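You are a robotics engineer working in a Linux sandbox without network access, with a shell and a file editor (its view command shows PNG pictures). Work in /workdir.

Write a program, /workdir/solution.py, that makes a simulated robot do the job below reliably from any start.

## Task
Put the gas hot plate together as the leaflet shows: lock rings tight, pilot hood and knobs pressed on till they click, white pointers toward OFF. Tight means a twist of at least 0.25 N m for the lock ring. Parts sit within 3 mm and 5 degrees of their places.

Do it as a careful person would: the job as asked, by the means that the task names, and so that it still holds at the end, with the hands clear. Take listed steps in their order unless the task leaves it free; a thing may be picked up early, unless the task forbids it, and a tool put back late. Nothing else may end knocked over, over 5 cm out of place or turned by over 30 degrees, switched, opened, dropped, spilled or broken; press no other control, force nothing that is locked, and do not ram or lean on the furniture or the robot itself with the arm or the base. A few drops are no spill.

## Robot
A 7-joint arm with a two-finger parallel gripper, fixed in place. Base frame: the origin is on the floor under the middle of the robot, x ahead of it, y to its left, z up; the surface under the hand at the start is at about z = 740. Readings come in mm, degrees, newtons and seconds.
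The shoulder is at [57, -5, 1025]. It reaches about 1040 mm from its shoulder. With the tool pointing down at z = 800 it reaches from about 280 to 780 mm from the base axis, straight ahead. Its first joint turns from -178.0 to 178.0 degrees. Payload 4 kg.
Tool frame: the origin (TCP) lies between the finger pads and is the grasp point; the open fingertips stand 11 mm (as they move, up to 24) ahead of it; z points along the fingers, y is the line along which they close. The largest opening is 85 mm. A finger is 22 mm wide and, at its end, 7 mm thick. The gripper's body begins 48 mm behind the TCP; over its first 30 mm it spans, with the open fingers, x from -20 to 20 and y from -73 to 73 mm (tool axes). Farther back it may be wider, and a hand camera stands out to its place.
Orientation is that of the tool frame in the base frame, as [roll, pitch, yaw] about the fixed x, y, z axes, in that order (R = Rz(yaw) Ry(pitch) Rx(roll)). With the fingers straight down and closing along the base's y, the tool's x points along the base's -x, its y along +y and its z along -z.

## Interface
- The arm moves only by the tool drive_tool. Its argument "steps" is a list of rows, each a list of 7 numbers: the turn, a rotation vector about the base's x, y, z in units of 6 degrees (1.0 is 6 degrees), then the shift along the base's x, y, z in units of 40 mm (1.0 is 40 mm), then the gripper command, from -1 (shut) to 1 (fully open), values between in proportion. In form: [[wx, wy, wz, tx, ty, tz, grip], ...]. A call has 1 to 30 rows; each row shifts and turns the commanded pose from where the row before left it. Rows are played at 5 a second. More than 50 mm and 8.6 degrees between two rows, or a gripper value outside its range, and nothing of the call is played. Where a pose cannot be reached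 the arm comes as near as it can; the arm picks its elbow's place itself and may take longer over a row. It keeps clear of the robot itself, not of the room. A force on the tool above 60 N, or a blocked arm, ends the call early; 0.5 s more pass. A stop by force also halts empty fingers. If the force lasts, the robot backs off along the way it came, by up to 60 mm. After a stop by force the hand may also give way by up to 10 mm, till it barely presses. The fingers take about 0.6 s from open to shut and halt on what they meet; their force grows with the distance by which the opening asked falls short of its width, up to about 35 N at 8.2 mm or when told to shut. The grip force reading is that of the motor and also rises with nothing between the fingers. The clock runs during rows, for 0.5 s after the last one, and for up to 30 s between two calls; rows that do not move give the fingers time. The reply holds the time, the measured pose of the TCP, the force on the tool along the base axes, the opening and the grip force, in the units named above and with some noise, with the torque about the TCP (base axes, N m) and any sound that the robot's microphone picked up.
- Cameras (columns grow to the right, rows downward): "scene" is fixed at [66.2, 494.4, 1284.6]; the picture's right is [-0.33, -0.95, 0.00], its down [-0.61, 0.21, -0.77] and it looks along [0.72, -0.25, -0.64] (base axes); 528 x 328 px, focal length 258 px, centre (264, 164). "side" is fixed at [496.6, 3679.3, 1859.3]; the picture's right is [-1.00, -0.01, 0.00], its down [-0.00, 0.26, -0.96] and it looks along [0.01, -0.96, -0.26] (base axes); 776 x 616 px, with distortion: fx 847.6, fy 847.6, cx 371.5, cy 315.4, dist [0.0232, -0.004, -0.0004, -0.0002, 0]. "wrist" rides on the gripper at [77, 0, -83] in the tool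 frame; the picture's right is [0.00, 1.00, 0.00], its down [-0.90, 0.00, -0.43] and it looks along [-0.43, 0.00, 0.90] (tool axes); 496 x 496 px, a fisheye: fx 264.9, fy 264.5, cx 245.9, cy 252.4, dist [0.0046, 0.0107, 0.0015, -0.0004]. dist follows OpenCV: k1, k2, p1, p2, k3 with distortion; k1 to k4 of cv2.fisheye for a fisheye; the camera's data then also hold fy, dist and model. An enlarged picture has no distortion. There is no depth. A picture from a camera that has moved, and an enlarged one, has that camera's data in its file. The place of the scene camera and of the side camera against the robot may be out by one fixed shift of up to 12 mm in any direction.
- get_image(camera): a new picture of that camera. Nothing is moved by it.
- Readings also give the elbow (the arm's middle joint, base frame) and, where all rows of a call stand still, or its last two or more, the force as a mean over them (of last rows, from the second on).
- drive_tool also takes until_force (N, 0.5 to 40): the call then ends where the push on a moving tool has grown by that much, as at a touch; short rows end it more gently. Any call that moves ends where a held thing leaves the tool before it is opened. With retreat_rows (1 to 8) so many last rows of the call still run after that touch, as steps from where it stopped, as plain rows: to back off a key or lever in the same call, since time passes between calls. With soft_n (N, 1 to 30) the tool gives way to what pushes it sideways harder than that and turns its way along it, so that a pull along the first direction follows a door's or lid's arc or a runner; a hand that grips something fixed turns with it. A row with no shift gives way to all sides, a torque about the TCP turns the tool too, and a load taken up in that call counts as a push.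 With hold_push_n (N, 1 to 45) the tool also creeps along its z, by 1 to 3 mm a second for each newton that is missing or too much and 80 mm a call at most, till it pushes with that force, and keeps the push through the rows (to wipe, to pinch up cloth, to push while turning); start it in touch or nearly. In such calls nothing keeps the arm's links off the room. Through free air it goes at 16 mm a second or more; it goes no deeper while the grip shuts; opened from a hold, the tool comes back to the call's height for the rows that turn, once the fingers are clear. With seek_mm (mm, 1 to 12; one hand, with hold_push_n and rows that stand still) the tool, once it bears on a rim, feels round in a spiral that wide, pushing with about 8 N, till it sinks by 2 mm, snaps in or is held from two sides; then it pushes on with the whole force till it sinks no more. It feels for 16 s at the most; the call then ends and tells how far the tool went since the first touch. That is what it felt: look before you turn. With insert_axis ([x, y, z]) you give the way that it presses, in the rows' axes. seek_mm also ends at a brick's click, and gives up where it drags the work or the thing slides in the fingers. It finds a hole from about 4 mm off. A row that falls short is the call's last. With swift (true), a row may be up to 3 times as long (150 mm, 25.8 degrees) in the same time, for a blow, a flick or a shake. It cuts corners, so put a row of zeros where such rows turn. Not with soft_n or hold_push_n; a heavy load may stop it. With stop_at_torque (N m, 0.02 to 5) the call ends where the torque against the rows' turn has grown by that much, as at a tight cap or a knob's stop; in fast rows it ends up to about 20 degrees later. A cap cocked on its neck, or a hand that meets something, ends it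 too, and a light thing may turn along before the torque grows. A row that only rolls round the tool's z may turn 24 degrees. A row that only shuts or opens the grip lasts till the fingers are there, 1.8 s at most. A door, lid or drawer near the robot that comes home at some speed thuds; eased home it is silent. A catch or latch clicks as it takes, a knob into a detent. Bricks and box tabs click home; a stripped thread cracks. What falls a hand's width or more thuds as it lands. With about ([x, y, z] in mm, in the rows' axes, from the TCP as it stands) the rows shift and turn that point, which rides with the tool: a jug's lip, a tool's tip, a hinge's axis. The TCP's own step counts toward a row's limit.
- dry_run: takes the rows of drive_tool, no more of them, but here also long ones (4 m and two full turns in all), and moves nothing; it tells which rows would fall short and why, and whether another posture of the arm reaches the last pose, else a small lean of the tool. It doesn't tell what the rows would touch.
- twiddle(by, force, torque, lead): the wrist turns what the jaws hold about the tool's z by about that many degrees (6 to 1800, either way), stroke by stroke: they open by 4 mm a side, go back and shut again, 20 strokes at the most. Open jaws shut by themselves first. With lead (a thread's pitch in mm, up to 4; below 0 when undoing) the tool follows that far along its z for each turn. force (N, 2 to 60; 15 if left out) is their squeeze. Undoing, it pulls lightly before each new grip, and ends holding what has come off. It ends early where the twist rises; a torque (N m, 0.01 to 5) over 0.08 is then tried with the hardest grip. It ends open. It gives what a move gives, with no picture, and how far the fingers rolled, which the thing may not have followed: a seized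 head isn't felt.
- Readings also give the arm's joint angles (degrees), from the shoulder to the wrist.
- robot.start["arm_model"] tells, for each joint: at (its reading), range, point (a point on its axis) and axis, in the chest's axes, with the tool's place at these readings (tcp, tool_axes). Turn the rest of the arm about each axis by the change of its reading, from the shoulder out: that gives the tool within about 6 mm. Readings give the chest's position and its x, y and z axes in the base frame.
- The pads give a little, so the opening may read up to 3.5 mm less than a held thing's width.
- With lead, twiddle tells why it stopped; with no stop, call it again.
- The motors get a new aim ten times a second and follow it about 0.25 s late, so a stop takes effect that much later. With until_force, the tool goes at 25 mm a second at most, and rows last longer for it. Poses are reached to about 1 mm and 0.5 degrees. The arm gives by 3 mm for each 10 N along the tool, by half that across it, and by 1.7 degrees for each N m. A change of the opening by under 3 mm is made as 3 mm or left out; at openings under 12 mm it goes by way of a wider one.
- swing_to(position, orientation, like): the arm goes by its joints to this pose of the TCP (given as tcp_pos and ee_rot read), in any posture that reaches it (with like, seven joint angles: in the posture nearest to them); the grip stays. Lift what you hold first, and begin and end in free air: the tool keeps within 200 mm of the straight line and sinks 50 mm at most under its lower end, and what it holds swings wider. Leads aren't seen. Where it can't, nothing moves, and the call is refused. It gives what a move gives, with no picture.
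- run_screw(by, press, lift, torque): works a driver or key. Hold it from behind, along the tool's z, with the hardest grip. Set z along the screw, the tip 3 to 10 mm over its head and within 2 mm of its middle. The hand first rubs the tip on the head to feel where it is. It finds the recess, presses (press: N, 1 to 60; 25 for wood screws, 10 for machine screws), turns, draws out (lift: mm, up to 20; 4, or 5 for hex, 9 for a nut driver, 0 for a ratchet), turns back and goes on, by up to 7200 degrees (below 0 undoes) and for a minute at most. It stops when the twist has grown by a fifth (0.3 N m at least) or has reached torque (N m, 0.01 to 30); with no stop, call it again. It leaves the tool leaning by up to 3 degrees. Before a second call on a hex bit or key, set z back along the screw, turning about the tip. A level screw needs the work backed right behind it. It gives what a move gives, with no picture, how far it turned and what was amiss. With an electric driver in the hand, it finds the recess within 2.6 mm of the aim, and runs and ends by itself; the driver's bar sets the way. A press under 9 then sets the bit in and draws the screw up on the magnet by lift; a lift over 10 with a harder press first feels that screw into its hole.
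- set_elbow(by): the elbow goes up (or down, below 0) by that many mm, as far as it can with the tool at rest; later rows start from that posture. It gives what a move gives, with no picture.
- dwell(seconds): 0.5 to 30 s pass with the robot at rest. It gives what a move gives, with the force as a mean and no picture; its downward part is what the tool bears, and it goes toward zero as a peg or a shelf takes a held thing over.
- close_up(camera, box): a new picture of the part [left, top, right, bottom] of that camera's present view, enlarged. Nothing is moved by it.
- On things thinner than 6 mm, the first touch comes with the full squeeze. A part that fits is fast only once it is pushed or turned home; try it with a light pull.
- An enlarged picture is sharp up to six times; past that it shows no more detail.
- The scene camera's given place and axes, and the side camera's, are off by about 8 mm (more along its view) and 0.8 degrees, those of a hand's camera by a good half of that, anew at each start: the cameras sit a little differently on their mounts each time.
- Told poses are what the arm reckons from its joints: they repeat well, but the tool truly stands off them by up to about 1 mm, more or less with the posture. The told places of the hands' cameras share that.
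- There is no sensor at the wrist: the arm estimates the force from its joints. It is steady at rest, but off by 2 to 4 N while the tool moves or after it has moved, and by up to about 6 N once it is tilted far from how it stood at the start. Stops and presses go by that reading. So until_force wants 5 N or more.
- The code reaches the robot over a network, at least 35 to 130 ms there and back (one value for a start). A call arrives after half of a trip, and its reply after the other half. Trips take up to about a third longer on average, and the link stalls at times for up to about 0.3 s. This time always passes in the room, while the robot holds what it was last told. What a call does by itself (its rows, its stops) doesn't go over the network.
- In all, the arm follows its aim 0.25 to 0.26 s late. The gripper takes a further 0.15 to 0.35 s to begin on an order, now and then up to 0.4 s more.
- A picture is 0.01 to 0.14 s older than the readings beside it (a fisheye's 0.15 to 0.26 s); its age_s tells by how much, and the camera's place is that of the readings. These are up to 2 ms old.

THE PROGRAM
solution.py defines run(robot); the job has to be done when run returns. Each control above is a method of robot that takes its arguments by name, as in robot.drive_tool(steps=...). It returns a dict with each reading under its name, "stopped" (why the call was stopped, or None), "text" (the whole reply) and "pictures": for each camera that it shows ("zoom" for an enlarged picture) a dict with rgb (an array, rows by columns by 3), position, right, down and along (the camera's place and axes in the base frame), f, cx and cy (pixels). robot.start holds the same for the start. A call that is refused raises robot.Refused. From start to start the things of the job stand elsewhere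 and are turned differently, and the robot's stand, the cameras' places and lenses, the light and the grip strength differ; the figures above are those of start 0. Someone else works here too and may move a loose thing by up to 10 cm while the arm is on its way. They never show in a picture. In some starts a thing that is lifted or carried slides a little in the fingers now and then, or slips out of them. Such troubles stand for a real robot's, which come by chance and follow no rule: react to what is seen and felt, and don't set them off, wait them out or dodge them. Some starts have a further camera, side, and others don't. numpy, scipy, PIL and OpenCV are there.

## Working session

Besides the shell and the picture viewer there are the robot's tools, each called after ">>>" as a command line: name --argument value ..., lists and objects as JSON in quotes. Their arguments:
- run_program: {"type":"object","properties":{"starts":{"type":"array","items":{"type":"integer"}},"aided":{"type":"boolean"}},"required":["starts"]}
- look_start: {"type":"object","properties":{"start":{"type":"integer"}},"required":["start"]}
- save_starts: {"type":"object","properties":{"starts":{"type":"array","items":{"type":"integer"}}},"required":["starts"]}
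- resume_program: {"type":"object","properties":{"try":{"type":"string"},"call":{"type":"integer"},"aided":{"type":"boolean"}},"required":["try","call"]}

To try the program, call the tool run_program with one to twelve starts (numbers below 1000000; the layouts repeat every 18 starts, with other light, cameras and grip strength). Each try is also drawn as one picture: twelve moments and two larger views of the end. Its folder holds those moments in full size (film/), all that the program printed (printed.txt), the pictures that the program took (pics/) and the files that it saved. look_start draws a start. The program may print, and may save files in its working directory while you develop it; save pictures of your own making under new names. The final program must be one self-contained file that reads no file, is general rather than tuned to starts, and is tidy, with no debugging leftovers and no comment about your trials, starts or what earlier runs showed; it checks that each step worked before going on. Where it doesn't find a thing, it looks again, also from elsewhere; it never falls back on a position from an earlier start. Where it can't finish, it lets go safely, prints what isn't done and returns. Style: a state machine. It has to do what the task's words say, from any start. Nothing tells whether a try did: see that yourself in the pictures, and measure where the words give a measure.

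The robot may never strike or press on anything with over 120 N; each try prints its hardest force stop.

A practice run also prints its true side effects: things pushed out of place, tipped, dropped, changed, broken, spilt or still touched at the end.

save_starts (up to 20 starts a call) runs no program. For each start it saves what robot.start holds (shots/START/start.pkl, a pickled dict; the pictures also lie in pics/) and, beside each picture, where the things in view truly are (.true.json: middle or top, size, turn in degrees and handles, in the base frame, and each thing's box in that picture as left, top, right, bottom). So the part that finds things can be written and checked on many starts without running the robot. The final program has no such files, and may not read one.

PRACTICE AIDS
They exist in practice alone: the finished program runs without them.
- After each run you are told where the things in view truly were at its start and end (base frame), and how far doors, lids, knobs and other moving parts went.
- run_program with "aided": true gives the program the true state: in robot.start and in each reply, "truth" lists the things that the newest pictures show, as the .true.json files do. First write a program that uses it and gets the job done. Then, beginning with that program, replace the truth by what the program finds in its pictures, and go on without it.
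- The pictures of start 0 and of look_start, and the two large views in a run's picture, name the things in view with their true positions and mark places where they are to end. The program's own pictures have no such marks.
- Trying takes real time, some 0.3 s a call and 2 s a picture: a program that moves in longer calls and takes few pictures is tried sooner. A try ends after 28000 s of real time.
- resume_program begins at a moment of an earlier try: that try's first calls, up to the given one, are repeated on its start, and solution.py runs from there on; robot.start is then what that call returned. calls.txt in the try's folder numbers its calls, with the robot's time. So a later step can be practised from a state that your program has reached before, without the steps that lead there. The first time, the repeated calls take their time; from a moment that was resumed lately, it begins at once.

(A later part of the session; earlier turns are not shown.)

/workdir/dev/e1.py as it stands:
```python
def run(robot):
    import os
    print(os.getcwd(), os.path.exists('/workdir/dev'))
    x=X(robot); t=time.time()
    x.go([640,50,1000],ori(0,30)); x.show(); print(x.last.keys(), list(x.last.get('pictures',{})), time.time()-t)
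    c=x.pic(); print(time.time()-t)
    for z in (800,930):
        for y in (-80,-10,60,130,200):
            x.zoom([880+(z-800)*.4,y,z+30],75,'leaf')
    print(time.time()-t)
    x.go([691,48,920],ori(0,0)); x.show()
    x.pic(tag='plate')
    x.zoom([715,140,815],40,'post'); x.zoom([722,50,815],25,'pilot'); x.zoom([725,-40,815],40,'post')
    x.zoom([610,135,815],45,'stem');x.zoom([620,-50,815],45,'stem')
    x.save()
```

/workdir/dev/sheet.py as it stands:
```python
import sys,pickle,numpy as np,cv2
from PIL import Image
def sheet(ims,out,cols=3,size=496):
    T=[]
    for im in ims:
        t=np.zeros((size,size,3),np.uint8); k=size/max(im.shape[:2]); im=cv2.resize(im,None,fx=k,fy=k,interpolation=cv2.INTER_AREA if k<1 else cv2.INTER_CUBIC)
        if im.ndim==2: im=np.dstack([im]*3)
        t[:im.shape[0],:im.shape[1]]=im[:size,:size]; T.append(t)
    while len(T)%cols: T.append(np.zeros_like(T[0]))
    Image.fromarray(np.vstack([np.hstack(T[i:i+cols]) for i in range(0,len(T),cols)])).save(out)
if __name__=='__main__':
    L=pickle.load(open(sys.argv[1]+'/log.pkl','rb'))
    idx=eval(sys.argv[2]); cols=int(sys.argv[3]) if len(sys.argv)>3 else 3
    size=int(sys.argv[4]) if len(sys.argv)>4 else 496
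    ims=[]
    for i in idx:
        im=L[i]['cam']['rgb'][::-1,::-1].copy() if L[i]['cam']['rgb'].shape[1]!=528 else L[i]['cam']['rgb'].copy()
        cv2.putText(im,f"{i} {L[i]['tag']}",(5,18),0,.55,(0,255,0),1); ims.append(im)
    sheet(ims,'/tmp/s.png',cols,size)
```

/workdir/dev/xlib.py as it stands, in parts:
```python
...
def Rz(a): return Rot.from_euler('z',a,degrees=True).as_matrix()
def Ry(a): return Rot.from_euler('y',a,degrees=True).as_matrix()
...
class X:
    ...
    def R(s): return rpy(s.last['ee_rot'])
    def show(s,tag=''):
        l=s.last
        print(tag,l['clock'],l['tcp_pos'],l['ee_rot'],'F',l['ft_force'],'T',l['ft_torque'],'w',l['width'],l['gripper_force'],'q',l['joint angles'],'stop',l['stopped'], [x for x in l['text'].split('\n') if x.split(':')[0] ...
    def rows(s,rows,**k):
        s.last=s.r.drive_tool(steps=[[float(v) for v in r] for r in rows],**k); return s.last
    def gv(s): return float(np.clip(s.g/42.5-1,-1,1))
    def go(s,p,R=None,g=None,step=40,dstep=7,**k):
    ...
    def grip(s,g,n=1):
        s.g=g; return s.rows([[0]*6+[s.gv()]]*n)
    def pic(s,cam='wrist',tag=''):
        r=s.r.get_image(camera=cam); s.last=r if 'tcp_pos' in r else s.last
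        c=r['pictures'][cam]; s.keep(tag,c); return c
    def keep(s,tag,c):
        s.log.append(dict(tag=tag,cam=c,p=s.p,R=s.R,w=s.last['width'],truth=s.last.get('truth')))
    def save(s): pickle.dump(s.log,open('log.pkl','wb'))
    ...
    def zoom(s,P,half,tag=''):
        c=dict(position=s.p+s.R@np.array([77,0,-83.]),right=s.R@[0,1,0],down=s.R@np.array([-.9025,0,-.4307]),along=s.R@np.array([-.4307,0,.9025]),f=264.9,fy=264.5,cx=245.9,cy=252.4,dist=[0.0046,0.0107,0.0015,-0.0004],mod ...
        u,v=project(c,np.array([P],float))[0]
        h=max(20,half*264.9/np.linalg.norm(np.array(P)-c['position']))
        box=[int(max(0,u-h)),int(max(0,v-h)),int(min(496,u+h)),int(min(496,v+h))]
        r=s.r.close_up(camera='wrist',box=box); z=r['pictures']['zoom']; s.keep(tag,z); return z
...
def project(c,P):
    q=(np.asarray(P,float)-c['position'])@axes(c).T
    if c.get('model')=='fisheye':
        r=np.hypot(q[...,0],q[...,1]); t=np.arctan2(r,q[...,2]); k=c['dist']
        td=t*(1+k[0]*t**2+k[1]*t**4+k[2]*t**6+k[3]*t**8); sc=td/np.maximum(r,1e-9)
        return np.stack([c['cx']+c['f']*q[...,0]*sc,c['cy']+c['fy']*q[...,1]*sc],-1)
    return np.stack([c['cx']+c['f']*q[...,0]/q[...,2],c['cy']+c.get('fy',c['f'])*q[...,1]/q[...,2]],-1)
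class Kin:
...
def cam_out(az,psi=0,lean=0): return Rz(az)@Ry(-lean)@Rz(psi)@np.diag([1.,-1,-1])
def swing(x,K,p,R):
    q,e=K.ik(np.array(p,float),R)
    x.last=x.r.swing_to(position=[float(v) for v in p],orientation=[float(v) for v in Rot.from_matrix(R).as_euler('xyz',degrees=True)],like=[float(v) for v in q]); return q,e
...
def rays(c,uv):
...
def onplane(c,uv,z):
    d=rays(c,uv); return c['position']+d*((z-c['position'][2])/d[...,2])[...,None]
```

```bash
cd /workdir/dev; cat > ba.py <<'EOF'
import sys; sys.path.insert(0,'/workdir/dev')
from xlib import *; from sheet import sheet
from scipy.optimize import least_squares
M0=np.array([[0,-.4307*0-0.9025,-.4307],[1,0,0],[0,-.4307,.9025]])
def mk(l,m):
    c=dict(l['cam']); A=l['R']@cv2.Rodrigues(np.radians(m[3:6]))[0]@M0
    c['position']=l['p']+l['R']@(np.array([77,0,-83.])+m[:3]); c['right'],c['down'],c['along']=A.T; return c
def patch(c,ctr,half,res,R=np.eye(3)):
    g=np.arange(-half,half+1e-6,res); X,Y=np.meshgrid(g,g); P=ctr+X[...,None]*R[:,0]+Y[...,None]*R[:,1]
    uv=project(c,P).astype(np.float32); return cv2.remap(c['rgb'],uv[...,0],uv[...,1],cv2.INTER_LINEAR),P
def hole(c,ctr,half=16):
    im,P=patch(c,ctr,half,.25); g=im.astype(float).mean(2); bg=np.percentile(g,60); lo=np.percentile(g,2)
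    if bg<60 or lo>.6*bg: return
    n,lab,st,ce=cv2.connectedComponentsWithStats((g<(bg+lo)/2).astype(np.uint8))
    for i in range(1,n):
        w,h,a=st[i,2]*.25,st[i,3]*.25,st[i,4]/16
        if 8<w<13.5 and 8<h<13.5 and a>.7*w*h and st[i,0]>0 and st[i,1]>0 and st[i,0]+st[i,2]<len(g) and st[i,1]+st[i,3]<len(g):
            return project(c,P[lab==i].mean(0)),np.sqrt(a/np.pi)*2
def holes(g): return np.array([[sx*xx,yy,0] for sx in(-1,1) for xx in(g[0]-g[1],g[0]+g[1]) for yy in(g[2]-g[3],g[2]+g[3])])
if __name__=='__main__':
  T={0:(691,48,-86),1:(602,-4,-90),4:(741,-15,86),10:(488,-438,-140)}
  g=np.array([90,70,20,70.]); res={}
  for s in T:
    L=pickle.load(open(f'/workdir/runs/005_start{s}/log.pkl','rb')); x=np.r_[np.zeros(6),T[s],808,g]
    for it in range(3):
        obs=[];D=[]
        for k,l in enumerate(L):
            c=mk(l,x); H=holes(x[10:])@Rz(x[8]).T+[x[6],x[7],x[9]]
            for j in range(8):
                h=hole(c,H[j],20 if it==0 else 10)
                if h is not None: obs.append((k,j,h[0])); D.append(h[1])
        def f(x):
            H=holes(x[10:])@Rz(x[8]).T+[x[6],x[7],x[9]]; C=[mk(l,x) for l in L]
            return np.concatenate([project(C[k],H[j])-uv for k,j,uv in obs])
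        r=least_squares(f,x,loss='soft_l1',f_scale=.5); x=r.x
    print(s,len(obs),x,'rms',r.fun.std(),np.median(abs(r.fun)),'dia',np.median(D))
    e=r.fun.reshape(-1,2); ks=np.array([o[0] for o in obs]); print(np.array([e[ks==k].mean(0) for k in range(len(L))]).T)
    res[s]=x
  pickle.dump(res,open('ba.pkl','wb'))
EOF
python3 ba.py
```

```text
0 123 [  -0.22   -0.08   -4.47    0.14    0.15   -0.46 1015.93   69.97  -85.91  809.93   91.89   68.93 -307.04   68.92] rms 0.20107204662424621 0.13290753911920206 dia 10.815677656649308
[[ 0.05 -0.22 -0.2   0.14  0.   -0.08 -0.02 -0.04 -0.18  0.37  0.16 -0.02  0.03 -0.12 -0.02  0.2 ]
 [ 0.13  0.06 -0.15 -0.   -0.09  0.05 -0.39 -0.09  0.2   0.03  0.16  0.17 -0.07  0.1  -0.09 -0.05]]
1 121 [  -6.47    4.8     1.86   -0.26   -0.13   -0.02 1140.46   -5.72  -90.29  809.73   91.98   68.99 -520.48   69.01] rms 0.2650947243634145 0.1637043179946147 dia 11.188179599102604
[[ 0.12  0.24 -0.23 -0.48 -0.12  0.15 -0.17  0.2   0.4  -0.12  0.13 -0.02  0.04  0.07 -0.31  0.06]
 [-0.06 -0.02  0.02  0.12  0.05 -0.12  0.19  0.15  0.15 -0.17  0.27 -0.18 -0.37 -0.49  0.22  0.02]]
4 119 [   0.21    1.99    5.03   -0.43    0.32   -0.15 4138.15 -245.07   86.08  807.33   91.96   68.97 3425.04   69.  ] rms 0.4273293824412973 0.2524626733652582 dia 10.965471239574109
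[[ 0.28 -0.22 -0.14  0.69  0.1  -0.07  0.08  0.07 -0.54  0.32  0.26 -0.04  0.04 -0.16 -0.78 -0.08]
 [-0.11  0.15 -0.12  0.13  0.   -0.43 -0.57 -0.12 -0.32  0.46  0.17  0.23  0.44  0.12  0.33 -0.26]]
10 124 [   5.55    2.75   -2.89   -0.61    0.03    0.34  503.52 -456.36 -140.02  809.1    92.19   69.15   -6.84   69.13] rms 0.22159915384457238 0.14423709718990096 dia 10.845065656950428
[[ 0.29 -0.03 -0.15  0.02 -0.18  0.04 -0.26  0.01 -0.07  0.11  0.24  0.12 -0.29  0.1   0.18 -0.05]
 [-0.18 -0.04 -0.28 -0.05 -0.02  0.16 -0.07 -0.19 -0.02  0.2   0.19  0.07 -0.15  0.01  0.13  0.2 ]]
```

```bash
cd /workdir/dev; cat > meas.py <<'EOF'
import sys; sys.path.insert(0,'/workdir/dev')
from xlib import *; from sheet import sheet; from ba import mk
from scipy.optimize import least_squares
def circ(c,r,a0=0,a1=360,n=60,R=np.eye(3)):
    a=np.radians(np.linspace(a0,a1,n)); return np.array(c)+np.stack([r*np.cos(a),r*np.sin(a),0*a],1)@R.T
def arc(c,r,eye,side,n=40,span=75):
    d=eye-np.array(c); a=np.degrees(np.arctan2(d[1],d[0]))+(0 if side>0 else 180); return circ(c,r,a-span,a+span,n)
def line(a,b,n=12): return np.linspace(a,b,n)
def sil(c,r,z0,z1,eye):
    d=(eye-np.array(c))[:2]; D=np.linalg.norm(d); a=np.arctan2(d[1],d[0]); h=np.arccos(r/D)
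    return [line([c[0]+r*np.cos(a+s*h),c[1]+r*np.sin(a+s*h),z0+.1*(z1-z0)],[c[0]+r*np.cos(a+s*h),c[1]+r*np.sin(a+s*h),z1-.1*(z1-z0)]) for s in(-1,1)]
def fit(cams,model,x,Ls=(14,8,4,3),show=None):
    x=np.array(x,float)
    for L in Ls:
        O=[]
        for c in cams:
            im=cv2.GaussianBlur(c['rgb'].astype(np.float32),(0,0),.8); cur=[project(c,p) for p in model(x,c['position'])]
            t=np.vstack([np.gradient(u,axis=0) for u in cur]); u=np.vstack(cur); n=t[:,::-1]*[1,-1]/np.linalg.norm(t,axis=1)[:,None]
            s=np.arange(-L-1,L+1.01,.25); q=(u[:,None]+n[:,None]*s[:,None]).astype(np.float32)
            pr=cv2.remap(im,q[...,0],q[...,1],cv2.INTER_CUBIC); g=np.linalg.norm(pr[:,8:]-pr[:,:-8],axis=2); s=s[4:-4]
            k=(g*np.exp(-.5*(s/L)**2)).argmax(1); w=np.minimum(g[np.arange(len(k)),k]/25,1)*(g[np.arange(len(k)),k]>5)
            O.append((u+n*s[k][:,None],n,w))
        def f(x): return np.concatenate([((np.vstack([project(c,p) for p in model(x,c['position'])])-o[0])*o[1]).sum(1)*o[2] for c,o in zip(cams,O)])
        r=least_squares(f,x,loss='cauchy',f_scale=max(.5,L/6)); x=r.x
    if show is not None:
        for c in cams:
            im=c['rgb'].copy()
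            for p in model(x,c['position']):
                for u in project(c,p): cv2.circle(im,(int(round(u[0])),int(round(u[1]))),0,(0,255,0),-1)
            show.append(im)
    return x,np.median(abs(r.fun))
m=pickle.load(open('/workdir/dev/ba.pkl','rb'))[0]
if __name__=='__main__':
    L=pickle.load(open('/workdir/runs/004_start0/log.pkl','rb')); C=[mk(l,m) for l in L]; S=[]
    def tri(i,j,ui,uj):
        A=np.zeros((3,3));b=np.zeros(3)
        for c,u in((C[i],ui),(C[j],uj)):
            d=rays(c,495-np.array(u,float)); P=np.eye(3)-np.outer(d,d); A+=P; b+=P@c['position']
        return np.linalg.solve(A,b)
    def head(x,e):
        o=[circ(x[:3],x[3]),circ(x[:3],x[4])]
        if e[2]<1000 and np.hypot(*(e-x[:3])[:2])>150: o.append(arc(x[:3]-[0,0,x[5]],x[3],e,1,span=55))
        return o
    p=tri(8,9,(249,229),(239,177)); print('lhead',fit([C[8],C[9]],head,[*p,28,8.5,12],show=S))
    p=tri(5,12,(246,224),(296,152)); print('shead',fit([C[5],C[12]],head,[*p,21,8.5,12],show=S))
    def cap(x,e):
        if np.hypot(*(e-x[:3])[:2])>150: return [arc(x[:3],x[3]-x[5],e,-1,span=50),arc(x[:3]-[0,0,x[4]],x[3],e,1),*sil(x[:3],x[3],x[2]-x[4],x[2]-1.5,e)]
        return [circ(x[:3]-[0,0,1],x[3])]
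    p=tri(7,10,(244,231),(234,201)); print('scap',fit([C[7],C[10]],cap,[*p,22,8,1],show=S))
    p=tri(6,11,(243,233),(275,185)); print('lcap',fit([C[6],C[11]],cap,[*p,29,8,1],show=S))
    def ring(x,e): return [circ(x[:3],x[3]),circ(x[:3],x[4]),arc(x[:3]-[0,0,x[5]],x[3],e,1,span=55)]
    p=tri(3,14,(265,221),(241,208)); print('ring',fit([C[3],C[14]],ring,[*p,24,17,12],show=S))
    def bowl(x,e):
        o=[circ(x[:3]+[0,0,x[5]],x[3]),circ(x[:3],x[4]),circ(x[:3]+[0,0,x[5]],x[3]-x[6])]
        if np.hypot(*(e-x[:3])[:2])>150: o=[arc(x[:3]+[0,0,x[5]],x[3],e,-1),arc(x[:3],x[4],e,1)]
        return o
    p=tri(4,13,(248,228),(274,212)); print('bowl',fit([C[4],C[13]],bowl,[*p,61,17.5,14,2.5],show=S))
    sheet(S,'/tmp/s.png',4,400)
EOF
python3 meas.py
```

```text
lhead (array([ 498.47, -112.38,  763.89,   28.01,    8.51,   12.12]), np.float64(0.48454086090524606))
shead (array([481.19, 222.66, 764.18,  21.  ,   8.51,  12.11]), np.float64(0.4427004297178599))
scap (array([509.31,  -9.85, 754.71,  21.98,   7.21,   0.27]), np.float64(0.27801307493952665))
lcap (array([503.07, 143.23, 754.36,  28.92,  12.41,   0.84]), np.float64(0.24466487202655407))
ring (array([536.28, 475.75, 752.28,  23.96,  17.31,  11.92]), np.float64(0.361444002583191))
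bowl (array([536.49, 329.99, 743.48,  60.82,  17.62,  13.93,   2.58]), np.float64(0.21278309009012306))
```

View /tmp/s.png

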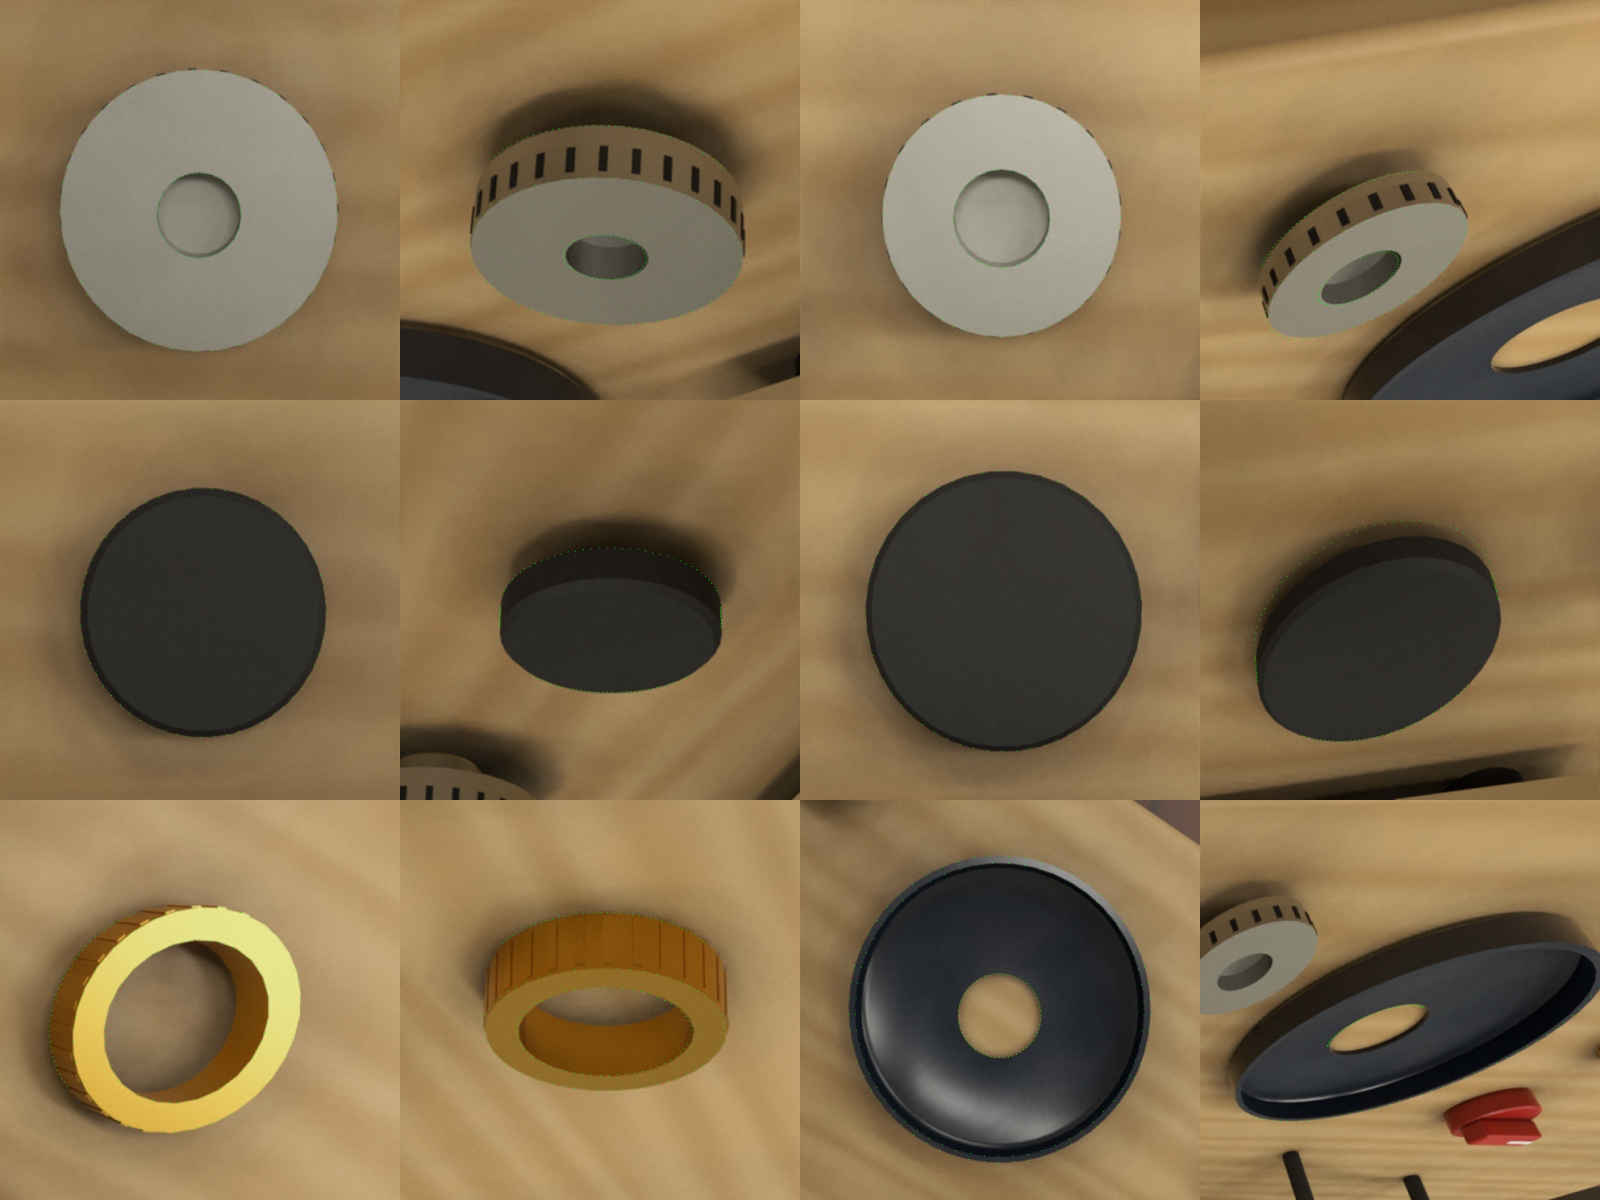

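```bash
cd /workdir/dev; cat > meas2.py <<'EOF'
from meas import *
from ba import hole,holes
L=pickle.load(open('/workdir/runs/004_start0/log.pkl','rb')); C=[mk(l,m) for l in L]; S=[]
def tri(i,j,ui,uj):
    A=np.zeros((3,3));b=np.zeros(3)
    for c,u in((C[i],ui),(C[j],uj)):
        d=rays(c,495-np.array(u,float)); P=np.eye(3)-np.outer(d,d); A+=P; b+=P@c['position']
    return np.linalg.solve(A,b)
a=tri(2,15,(133,166),(203,115)); b=tri(2,15,(216,197),(238,149)); print('pointer',a,b,np.linalg.norm(a-b))
print('fin top corners',[tri(2,15,u,v) for u,v in (((160,137),(231,114)),((119,201),(171,126)),((352,208),(323,199)),((313,276),(265,213)))])
def knob(x,e): return [arc([x[0],x[1],x[2]],x[3],e,1,span=55),*sil(x,x[3],x[2],x[2]+x[4]-1,e)]
x,_=fit([C[2],C[15]],lambda x,e:knob(np.r_[x,14],e),[605,462,740,18],show=S); print('knob',x)
print('knob base top',fit([C[15]],lambda y,e:[arc([x[0],x[1],y[0]],x[3],e,1,span=55)],[753.5],Ls=(5,3)))
p=tri(0,17,(224,300),(213,273)); print('hood bore',p)
def hood(x,e):
    R=Rz(x[3])@Ry(90); el=R.T@(e-x[:3])
    o=[circ([0,0,0],x[4]),circ([0,0,0],x[5]),*sil([0,0,0],x[4],0,18,el)]
    return [q@R.T+x[:3] for q in o]
for a0 in (-13,-103+90,77-90):
    pass
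x,r=fit([C[0],C[17]],hood,[*p,-13,9,4.3],Ls=(20,14,8,4,3),show=S); print('hood',x,r)
R=Rz(x[3])@Ry(90)
for u in ((258,206),(249,232)):
    c=C[0]; d=R.T@rays(c,495-np.array(u,float)); o=R.T@(c['position']-x[:3]); t=np.roots([d[:2]@d[:2],2*o[:2]@d[:2],o[:2]@o[:2]-81]).min(); print('slot',o+t*d)
# plate
L=pickle.load(open('/workdir/runs/003_start0/log.pkl','rb')); C=[mk(l,m) for l in L]
c=C[11]; H=holes([92,69,0,69]); x=np.array([712,49.5,-86,809.9])
for it in range(2):
    ob=[(j,hole(c,(H@Rz(x[2]).T+[x[0],x[1],x[3]])[j],14)) for j in range(8)]; ob=[(j,h[0]) for j,h in ob if h]
    r=least_squares(lambda x:np.concatenate([project(c,(H@Rz(x[2]).T+[x[0],x[1],x[3]])[j])-u for j,u in ob]),x); x=r.x
print('plate',x,len(ob),r.fun.std()); O=np.array([x[0],x[1],x[3]]); R=Rz(x[2])
def W(model): return lambda x,e:[q@R.T+O for q in model(x,R.T@(e-O))]
def post(sx): return W(lambda x,e:[circ([92*sx+x[4],0,x[0]],x[1]),circ([92*sx+x[4],0,x[0]],x[2]),arc([92*sx+x[4],0,x[3]],x[1],e,1,span=55)])
print('post L',fit([C[12]],lambda x,e:post(-1)(np.r_[x,0],e),[24,17,12,0],show=S)); print('post R',fit([C[14]],lambda x,e:post(1)(np.r_[x,0],e),[24,17,9,0],show=S))
def pin(x,e): return [arc([x[0],x[1],x[2]-.8],x[3],e,-1),arc([x[0],x[1],x[5]],x[3],e,1,span=50),*sil(x,x[3],x[5],x[2]-1,e),arc([x[0],x[1],0],x[4],e,1,span=60),arc([x[0],x[1],x[5]],x[4],e,1,span=60)]
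print('pin',fit([C[13]],W(pin),[0,0,17,4,9,2],show=S,Ls=(10,8,6,4,3)))
for k,u,sx in((15,(314,320),-1),(16,(248,312),1)):
    for z in (12,14,16,18): print(z,R.T@(onplane(C[k],495-np.array(u)*496/560,O[2]+z)-O))
for k,u in((15,(345,311)),(16,(217,305))): print('collar',R.T@(onplane(C[k],495-np.array(u)*496/560,O[2]+2)-O))
sheet(S,'/tmp/s.png',4,400)
EOF
python3 meas2.py
```

```text
pointer [606.23 476.5  768.32] [605.59 462.93 768.25] 13.587591267856265
fin top corners [array([611.29, 475.92, 767.48]), array([600.76, 476.77, 767.29]), array([610.11, 444.23, 767.13]), array([599.51, 443.78, 767.94])]Traceback (most recent call last):
  File "/workdir/dev/meas2.py", line 12, in <module>
    x,_=fit([C[2],C[15]],lambda x,e:knob(np.r_[x,14],e),[605,462,740,18],show=S); print('knob',x)
        ~~~^^^^^^^^^^^^^^^^^^^^^^^^^^^^^^^^^^^^^^^^^^^^^^^^^^^^^^^^^^^^^^^^^^^^^
  File "/workdir/dev/meas.py", line 17, in fit
    im=cv2.GaussianBlur(c['rgb'].astype(np.float32),(0,0),.8); cur=[project(c,p) for p in model(x,c['position'])]
                                                                                          ~~~~~^^^^^^^^^^^^^^^^^
  File "/workdir/dev/meas2.py", line 12, in <lambda>
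    x,_=fit([C[2],C[15]],lambda x,e:knob(np.r_[x,14],e),[605,462,740,18],show=S); print('knob',x)
                                    ~~~~^^^^^^^^^^^^^^^
  File "/workdir/dev/meas2.py", line 11, in knob
    def knob(x,e): return [arc([x[0],x[1],x[2]],x[3],e,1,span=55),*sil(x,x[3],x[2],x[2]+x[4]-1,e)]
                                                                   ~~~^^^^^^^^^^^^^^^^^^^^^^^^^^^
  File "/workdir/dev/meas.py", line 10, in sil
    d=(eye-np.array(c))[:2]; D=np.linalg.norm(d); a=np.arctan2(d[1],d[0]); h=np.arccos(r/D)
       ~~~^~~~~~~~~~~~
ValueError: operands could not be broadcast together with shapes (3,) (5,) 
```

View /tmp/s.png

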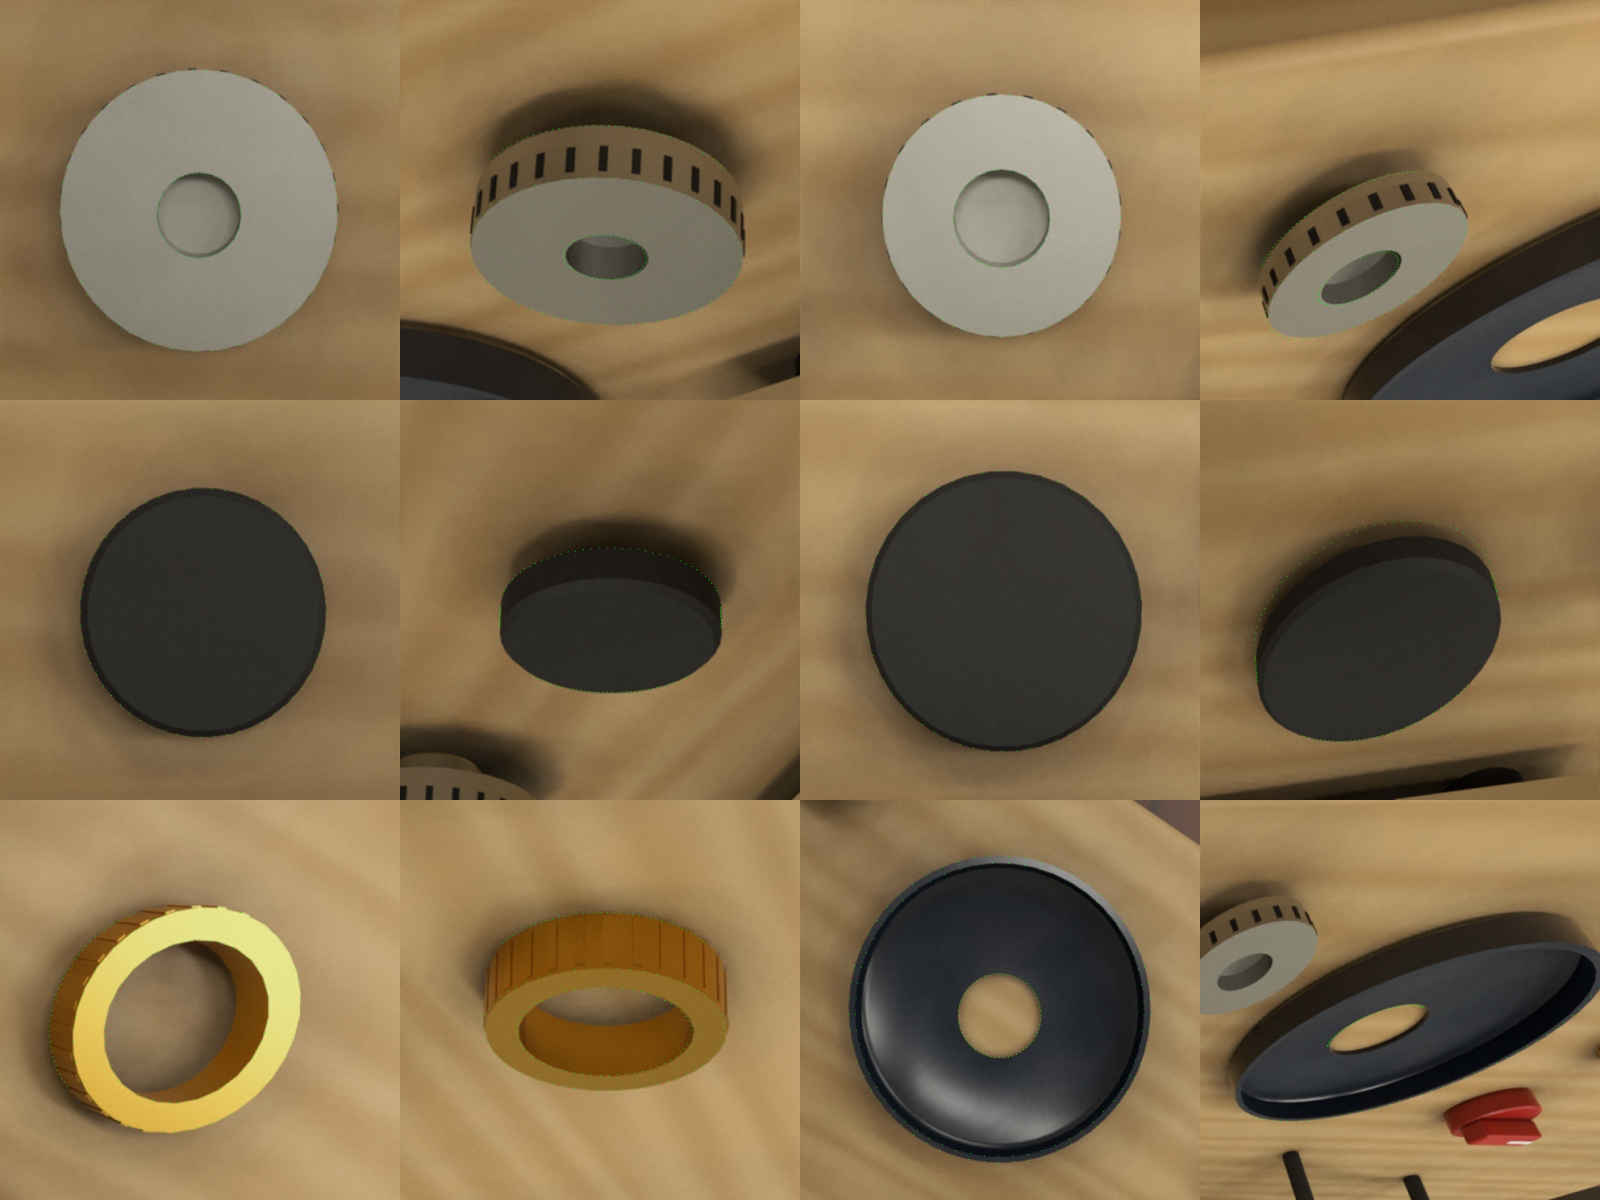

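```bash
cd /workdir/dev; sed -i 's/d=(eye-np.array(c))\[:2\]; D=/d=eye[:2]-np.array(c)[:2]; D=/' meas.py; sed -i 's/sheet(S,.*/sheet(S,"\/tmp\/s.png",4,330)/' meas2.py; python3 meas2.py
```

```text
pointer [606.23 476.5  768.32] [605.59 462.93 768.25] 13.587591267856265
fin top corners [array([611.29, 475.92, 767.48]), array([600.76, 476.77, 767.29]), array([610.11, 444.23, 767.13]), array([599.51, 443.78, 767.94])]
knob [605.54 460.4  741.87  18.39]
knob base top (array([754.72]), np.float64(0.6154570895682767))
hood bore [735.77 309.65 749.09]
hood [735.81 310.01 749.03 -12.43   9.01   4.4 ] 0.26354124518736405
slot [-8.99 -0.46 15.  ]
slot [-8.89 -1.42  9.99]
plate [709.84  47.96 -85.98 809.6 ] 8 0.06712903141734791
post L (array([23.23, 16.82, 12.42,  1.27]), np.float64(0.49946005705972124))
post R (array([21.43, 16.4 ,  8.88, -1.62]), np.float64(0.6165579027824503))
pin (array([-0.85,  0.1 , 17.91,  3.98,  8.94,  4.09]), np.float64(0.09121390292025686))
12 [ -93.51 -112.26   12.  ]
14 [ -92.58 -112.08   14.  ]
16 [ -91.64 -111.89   16.  ]
18 [ -90.71 -111.71   18.  ]
12 [  91.92 -112.42   12.  ]
14 [  90.85 -112.23   14.  ]
16 [  89.79 -112.05   16.  ]
18 [  88.73 -111.87   18.  ]
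collar [ -92.01 -111.92    2.  ]
collar [  90.99 -111.65    2.  ]
```

View /tmp/s.png

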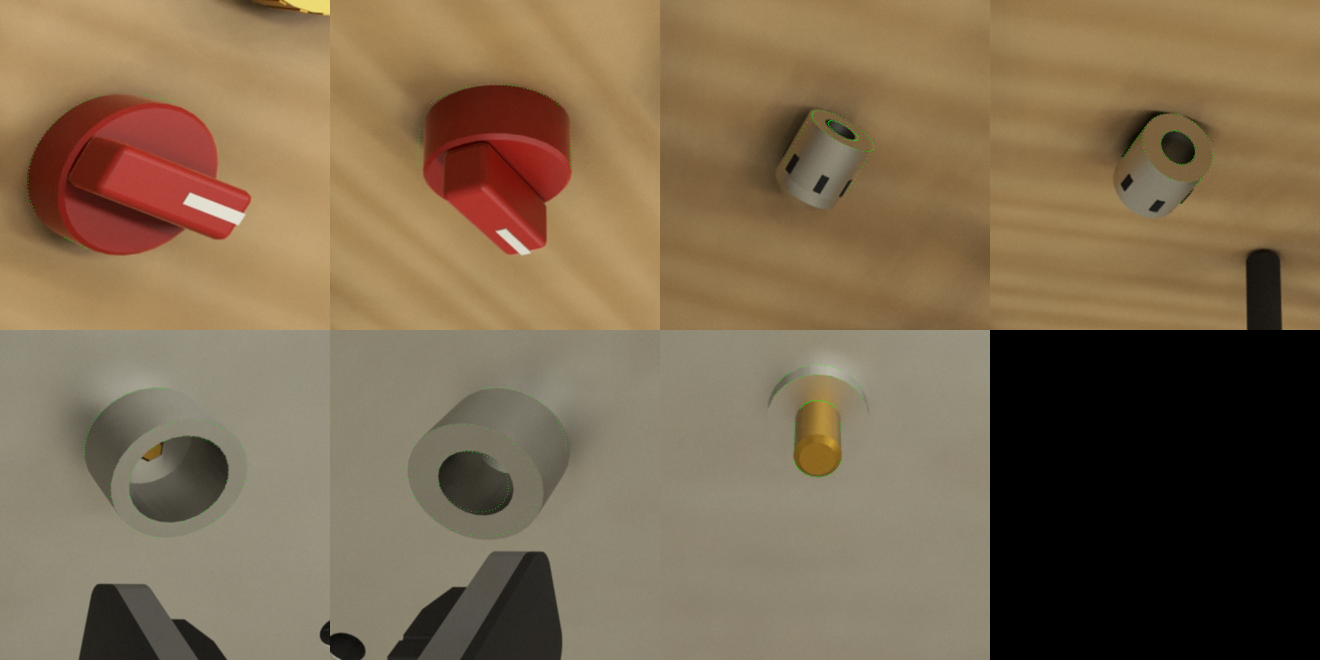

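```bash
cd /workdir/dev; cat >> xlib.py <<'EOF'
import builtins
_f=open('out.txt','w') if __name__!='xlib' else None
def log(*a): builtins.print(*a,file=_f,flush=True)
SKIP=('clock','tcp_pos','ee_rot','ft_force','ft_torque','width','gripper_force','joint angles','elbow','chest position','chest axes',"joints allow a turn about the tool's z of")
def _show(s,tag=''):
    l=s.last; log(tag,l['clock'],l['tcp_pos'],l['ee_rot'],'F',l['ft_force'],'T',l['ft_torque'],'w',l['width'],l['gripper_force'],l['stopped'] or '',*[x for x in l['text'].split('\n') if x.split(':')[0] not in SKIP])
X.show=_show
EOF
cat > e4.py <<'EOF'
def run(robot):
    x=X(robot); K=Kin(robot.start)
    swing(x,K,[620,-4,930],cam_out(0)); x.show('swing')
    for i in range(3): x.rows([[0]*6+[1]]); x.show('still')
    for i in range(4): x.rows([[0]*3+[.25/40,0,0,1]]); x.show('+.25x')
    for i in range(2): x.rows([[0]*3+[-.5/40,0,0,1]]); x.show('-.5x')
    for i in range(3): x.rows([[0,0,.2/6,0,0,0,1]]); x.show('+.2yaw')
    for i in range(3): x.rows([[0]*3+[0,0,-.25,1]]); x.show('-10z')
    x.last=robot.dwell(seconds=1); x.show('dwell')
    x.pic(tag='full'); x.show('pic')
    for P in ([691,19,808],[691,-27,808],[553,19,808],[553,-27,808],[691,157,808],[691,-165,808]): x.zoom(P,15)
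    x.zoom([622,-4,808],100)
    x.zoom([622,88,820],30); x.zoom([622,-96,820],30); x.zoom([622,-4,820],20)
    x.go([560,-4,930]); x.rows([[0]*6+[1]]); x.pic(tag='full2'); x.zoom([510,88,815],20); x.zoom([510,-96,815],20)
    x.go([430,130,930]); 
    for g in (85,70,55,40,25,10,0):
        x.grip(g); x.go([430,130,775]); x.go([430,130,735],step=2,until_force=6); x.show(f'touch {g}'); x.rows([[0]*6+[x.gv()]]*2); x.show('   ')
        x.go([430,130,800]); x.rows([[0]*6+[x.gv()]]); x.pic(tag=f'g{g}')
    sc=robot.start['pictures']['scene']
    for g,psi in ((85,40),(85,130),(30,40),(30,130),(85,-140)):
        x.go([400,-150,900],cam_out(0,psi/2),g=g); x.go([400,-150,900],cam_out(0,psi)); x.rows([[0]*6+[x.gv()]])
        u,v=project(sc,np.array([400,-150,1000.])); r=robot.close_up(camera='scene',box=[int(u-100),max(0,int(v-75)),int(u+100),int(v+75)]); x.keep('grip',r['pictures']['zoom'])
        x.go([400,-150,900],cam_out(0,0))
    x.save()
EOF
cat xlib.py e4.py > ../solution.py
```

```text
(no output)
```

>>> run_program --starts '[1]' --aided true

```text
start 1: the program ran to its end; ended at 118 s after 108 calls; force stops 0; side effects: none; picture: runs/006_start1/film.png
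truly, at the start (base frame, mm): gas hot plate middle [602.0, -4.0, 786.0], turned -90.0 degrees; drip bowl middle [398.0, 301.0, 748.0], turned 89.0 degrees; large burner head middle [420.0, -179.0, 752.0], turned -96.0 degrees; large burner cap middle [519.0, 258.0, 747.0], turned -52.0 degrees; pan grate middle [673.0, 320.0, 771.0], turned 23.0 degrees; drip bowl middle [481.0, -289.0, 748.0], turned -91.0 degrees; small burner head middle [429.0, 417.0, 752.0], turned 1.0 degrees; small burner cap middle [419.0, -8.0, 747.0], turned -147.0 degrees; pan grate middle [677.0, -329.0, 771.0], turned -165.0 degrees; lock ring middle [475.0, 488.0, 746.0], turned 114.0 degrees; gas knob middle [573.0, 472.0, 753.0], turned -64.0 degrees; lock ring middle [430.0, -440.0, 746.0], turned -44.0 degrees; gas knob middle [624.0, -491.0, 753.0], turned -151.0 degrees; pilot hood middle [400.0, -71.0, 749.0], turned 96.0 degrees
truly, at the end (base frame, mm): gas hot plate middle [602.0, -4.0, 786.0], turned -90.0 degrees; drip bowl middle [398.0, 301.0, 748.0], turned 89.0 degrees; large burner head middle [420.0, -179.0, 752.0], turned -96.0 degrees; large burner cap middle [519.0, 258.0, 747.0], turned -52.0 degrees; pan grate middle [673.0, 320.0, 771.0], turned 23.0 degrees; drip bowl middle [481.0, -289.0, 748.0], turned -91.0 degrees; small burner head middle [429.0, 417.0, 752.0], turned 1.0 degrees; small burner cap middle [419.0, -8.0, 747.0], turned -147.0 degrees; pan grate middle [677.0, -329.0, 771.0], turned -165.0 degrees; lock ring middle [475.0, 488.0, 746.0], turned 114.0 degrees; gas knob middle [573.0, 472.0, 753.0], turned -64.0 degrees; lock ring middle [430.0, -440.0, 746.0], turned -44.0 degrees; gas knob middle [624.0, -491.0, 753.0], turned -151.0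 degrees; pilot hood middle [400.0, -71.0, 749.0], turned 96.0 degrees
```

```bash
cd /workdir; d=$(ls -d runs/* | tail -1); cat $d/out.txt | cut -c1-220
```

```text
swing 7.5 [619.7, -4.9, 929.7] [-179.9, 0.0, -0.2] F [0.5, 0.3, -0.3] T [0.04, 0.11, -0.06] w 85.3 0.1 
still 8.2 [619.5, -4.0, 930.0] [-179.9, 0.0, -0.1] F [1.6, 0.2, -0.1] T [0.05, 0.22, -0.06] w 85.3 0.0  mean force: [1.27, 0.04, -0.15]
still 9.0 [619.5, -4.0, 930.0] [-179.9, 0.0, -0.1] F [1.6, 0.1, 0.0] T [0.06, 0.24, -0.07] w 85.3 0.1  mean force: [1.53, 0.15, -0.14]
still 9.7 [619.5, -4.0, 930.0] [-179.9, 0.0, -0.1] F [1.5, 0.4, -0.3] T [0.03, 0.22, -0.08] w 85.3 0.0  mean force: [1.52, 0.13, -0.14]
+.25x 10.5 [619.5, -4.0, 930.0] [-179.9, 0.0, -0.1] F [1.7, -0.1, -0.1] T [0.08, 0.26, -0.07] w 85.3 0.0 
+.25x 11.2 [619.5, -4.0, 930.0] [-179.9, 0.0, -0.1] F [1.6, 0.0, -0.1] T [0.06, 0.24, -0.07] w 85.3 0.0 
+.25x 12.0 [620.6, -4.0, 930.0] [-179.9, 0.0, -0.1] F [0.8, 0.1, -0.1] T [0.08, 0.1, -0.05] w 85.3 0.1 
+.25x 12.8 [620.6, -4.0, 930.2] [-179.9, 0.0, -0.1] F [0.7, 0.1, -0.3] T [0.08, 0.1, -0.06] w 85.3 0.0 
-.5x 13.6 [620.6, -4.0, 930.1] [-179.9, 0.0, -0.1] F [0.6, 0.0, 0.0] T [0.1, 0.1, -0.05] w 85.3 0.1 
-.5x 14.3 [620.6, -4.0, 930.1] [-179.9, 0.0, -0.1] F [0.8, 0.2, -0.3] T [0.09, 0.12, -0.05] w 85.3 0.0 
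+.2yaw 15.1 [620.6, -4.0, 930.2] [-179.9, 0.0, -0.1] F [0.8, 0.1, -0.2] T [0.08, 0.11, -0.05] w 85.3 0.1 
+.2yaw 15.8 [620.1, -4.3, 930.2] [-179.9, 0.0, 0.4] F [0.3, 0.7, 0.2] T [0.02, 0.04, -0.07] w 85.3 0.0 
+.2yaw 16.6 [620.1, -4.2, 929.8] [-179.9, 0.0, 0.4] F [0.3, 0.8, 0.1] T [-0.01, 0.03, -0.05] w 85.3 0.0 
-10z 17.3 [620.4, -4.1, 919.9] [-179.9, 0.1, 0.4] F [0.4, 0.5, 0.9] T [0.01, 0.08, -0.04] w 85.3 0.0 
-10z 18.1 [619.9, -3.9, 909.7] [-179.9, 0.1, 0.4] F [1.4, -0.8, 0.7] T [0.19, 0.28, 0.04] w 85.3 0.1 
-10z 18.9 [620.5, -4.0, 900.0] [-179.9, 0.1, 0.4] F [0.4, -0.1, -0.5] T [0.05, 0.15, 0.07] w 85.3 0.0 
dwell 20.4 [620.4, -4.0, 900.2] [-179.9, 0.0, 0.4] F [0.5, -0.1, -0.9] T [0.04, 0.17, 0.09] w 85.3 0.0  mean force: [0.57, 0.0, -0.89]
pic 20.4 [620.4, -4.0, 900.2] [-179.9, 0.0, 0.4] F [0.5, -0.1, -0.9] T [0.04, 0.17, 0.09] w 85.3 0.0  mean force: [0.57, 0.0, -0.89]
touch 85 30.0 [430.7, 130.6, 750.8] [-180.0, 0.1, 0.4] F [-0.5, 0.1, 0.4] T [0.07, -0.09, 0.0] w 85.3 0.4 stopped in row 14: the force on the tool changed by as much as was asked; the commanded pose now lies on the row's
    31.0 [430.6, 130.6, 750.8] [-180.0, 0.0, 0.4] F [-0.2, 0.0, 0.1] T [0.08, -0.07, -0.01] w 85.3 0.1  mean force: [-0.31, 0.12, 0.34]
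touch 70 37.7 [429.7, 130.5, 756.0] [-180.0, 0.1, 0.4] F [0.0, 0.1, -0.4] T [-0.04, 0.11, -0.04] w 70.4 0.2 stopped in row 12: the force on the tool changed by as much as was asked; the commanded pose now lies on the row
    38.6 [429.7, 130.5, 756.0] [-180.0, 0.0, 0.4] F [0.2, 0.0, -0.8] T [-0.02, 0.14, -0.03] w 70.4 0.8  mean force: [0.25, -0.04, -0.72]
touch 55 44.7 [430.8, 130.5, 759.8] [-180.0, 0.1, 0.4] F [0.0, -0.5, -0.7] T [0.21, 0.12, -0.03] w 55.1 0.0 stopped in row 9: the force on the tool changed by as much as was asked; the commanded pose now lies on the row'
    45.7 [430.8, 130.5, 759.8] [-180.0, 0.1, 0.4] F [0.0, -0.4, -0.8] T [0.18, 0.13, -0.05] w 55.1 0.0  mean force: [0.05, -0.46, -0.78]
touch 40 51.6 [430.5, 130.1, 762.3] [-180.0, 0.1, 0.4] F [1.4, 0.0, -0.3] T [0.06, 0.21, -0.01] w 40.5 0.3 stopped in row 8: the force on the tool changed by as much as was asked; the commanded pose now lies on the row's
    52.6 [430.4, 130.1, 762.3] [-180.0, 0.1, 0.4] F [1.2, 0.1, -0.4] T [0.06, 0.22, -0.01] w 40.5 0.0  mean force: [1.32, 0.18, -0.4]
touch 25 58.2 [429.7, 130.0, 763.8] [-180.0, 0.1, 0.4] F [0.5, 0.3, 0.3] T [-0.01, 0.08, -0.05] w 25.2 0.0 stopped in row 8: the force on the tool changed by as much as was asked; the commanded pose now lies on the row's
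    59.2 [429.7, 130.0, 763.8] [-180.0, 0.1, 0.4] F [0.7, 0.4, -0.3] T [-0.03, 0.09, -0.04] w 25.2 0.1  mean force: [0.65, 0.25, -0.27]
touch 10 64.8 [429.8, 130.8, 764.3] [-180.0, 0.1, 0.4] F [0.9, -0.7, 0.5] T [0.11, 0.18, -0.11] w 9.9 0.1 stopped in row 8: the force on the tool changed by as much as was asked; the commanded pose now lies on the row's 
    65.8 [429.9, 130.8, 764.3] [-180.0, 0.1, 0.4] F [0.8, -0.3, 0.0] T [0.06, 0.18, -0.1] w 9.9 0.1  mean force: [0.92, -0.56, 0.11]
touch 0 71.8 [430.1, 130.2, 763.8] [-180.0, 0.1, 0.4] F [1.0, -0.3, 0.4] T [0.04, 0.12, -0.13] w 0.0 28.4 stopped in row 8: the force on the tool changed by as much as was asked; the commanded pose now lies on the row's 
    72.8 [430.1, 130.2, 763.8] [-180.0, 0.1, 0.4] F [1.1, -0.4, -0.3] T [0.05, 0.14, -0.14] w 0.0 28.2  mean force: [1.16, -0.37, -0.11]
```

```bash
cd /workdir; d=$(ls -d runs/* | tail -1); grep 'touch 85' $d/out.txt | cut -c110-; cd dev; cat > /tmp/a.py <<'EOF'
import sys; sys.path.insert(0,'/workdir/dev')
from meas import *
from ba import hole,holes
L=pickle.load(open('/workdir/runs/006_start1/log.pkl','rb')); 
for dl in (0,-.5):
    C=[dict(l['cam']) for l in L]
    for c in C: c['cx']+=dl; c['cy']+=dl
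    print('shift',dl)
    for k,P in enumerate(([691,19,808],[691,-27,808],[553,19,808],[553,-27,808],[691,157,808],[691,-165,808])):
        o=[]
        for c in (C[0],C[k+1],C[7]):
            h=hole(c,np.array(P,float),17); o.append(onplane(c,h[0],808)[:2] if h else np.zeros(2))
        print(o[1]-o[0],o[2]-o[0],C[k+1]['f'],C[k+1]['cx'],C[k+1]['cy'])
EOF
python3 /tmp/a.py; cd ..; python3 dev/sheet.py $d '[14,17,19,20,21,22,23,25]' 4 440
```

```text
pped in row 14: the force on the tool changed by as much as was asked; the commanded pose now lies on the row's line, as far along as the tool got stopped in row 14: the force on the tool changed by as much as was asked; the commanded pose now lies on the row's line, as far along as the tool got
shift 0
[-0.19 -0.35] [-0.17 -0.22] 1850.3 518.6 1065.5
[-0.2  -0.38] [-0.21 -0.27] 1850.3 -27.5 1062.4
[-0.55 -0.5 ] [-0.41 -0.4 ] 1850.3 450.2 -211.6
[-0.56 -0.54] [-0.4  -0.42] 1850.3 58.3 -211.6
[0. 0.] [0. 0.] 1420.4 1694.3 892.0
[-0.27 -0.5 ] [-694.57  162.48] 1430.2 -1205.7 873.0
shift -0.5
[ 0.12 -0.07] [ 0.   -0.09] 1850.3 518.1 1065.0
[ 0.06 -0.1 ] [-0.08 -0.18] 1850.3 -28.0 1061.9
[-0.09 -0.14] [-0.25 -0.26] 1850.3 449.7 -212.1
[-0.08 -0.14] [-0.21 -0.25] 1850.3 57.8 -212.1
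[0. 0.] [0. 0.] 1420.4 1693.8 891.5
[0.01 0.04] [-694.24  163.12] 1430.2 -1206.2 872.5
```

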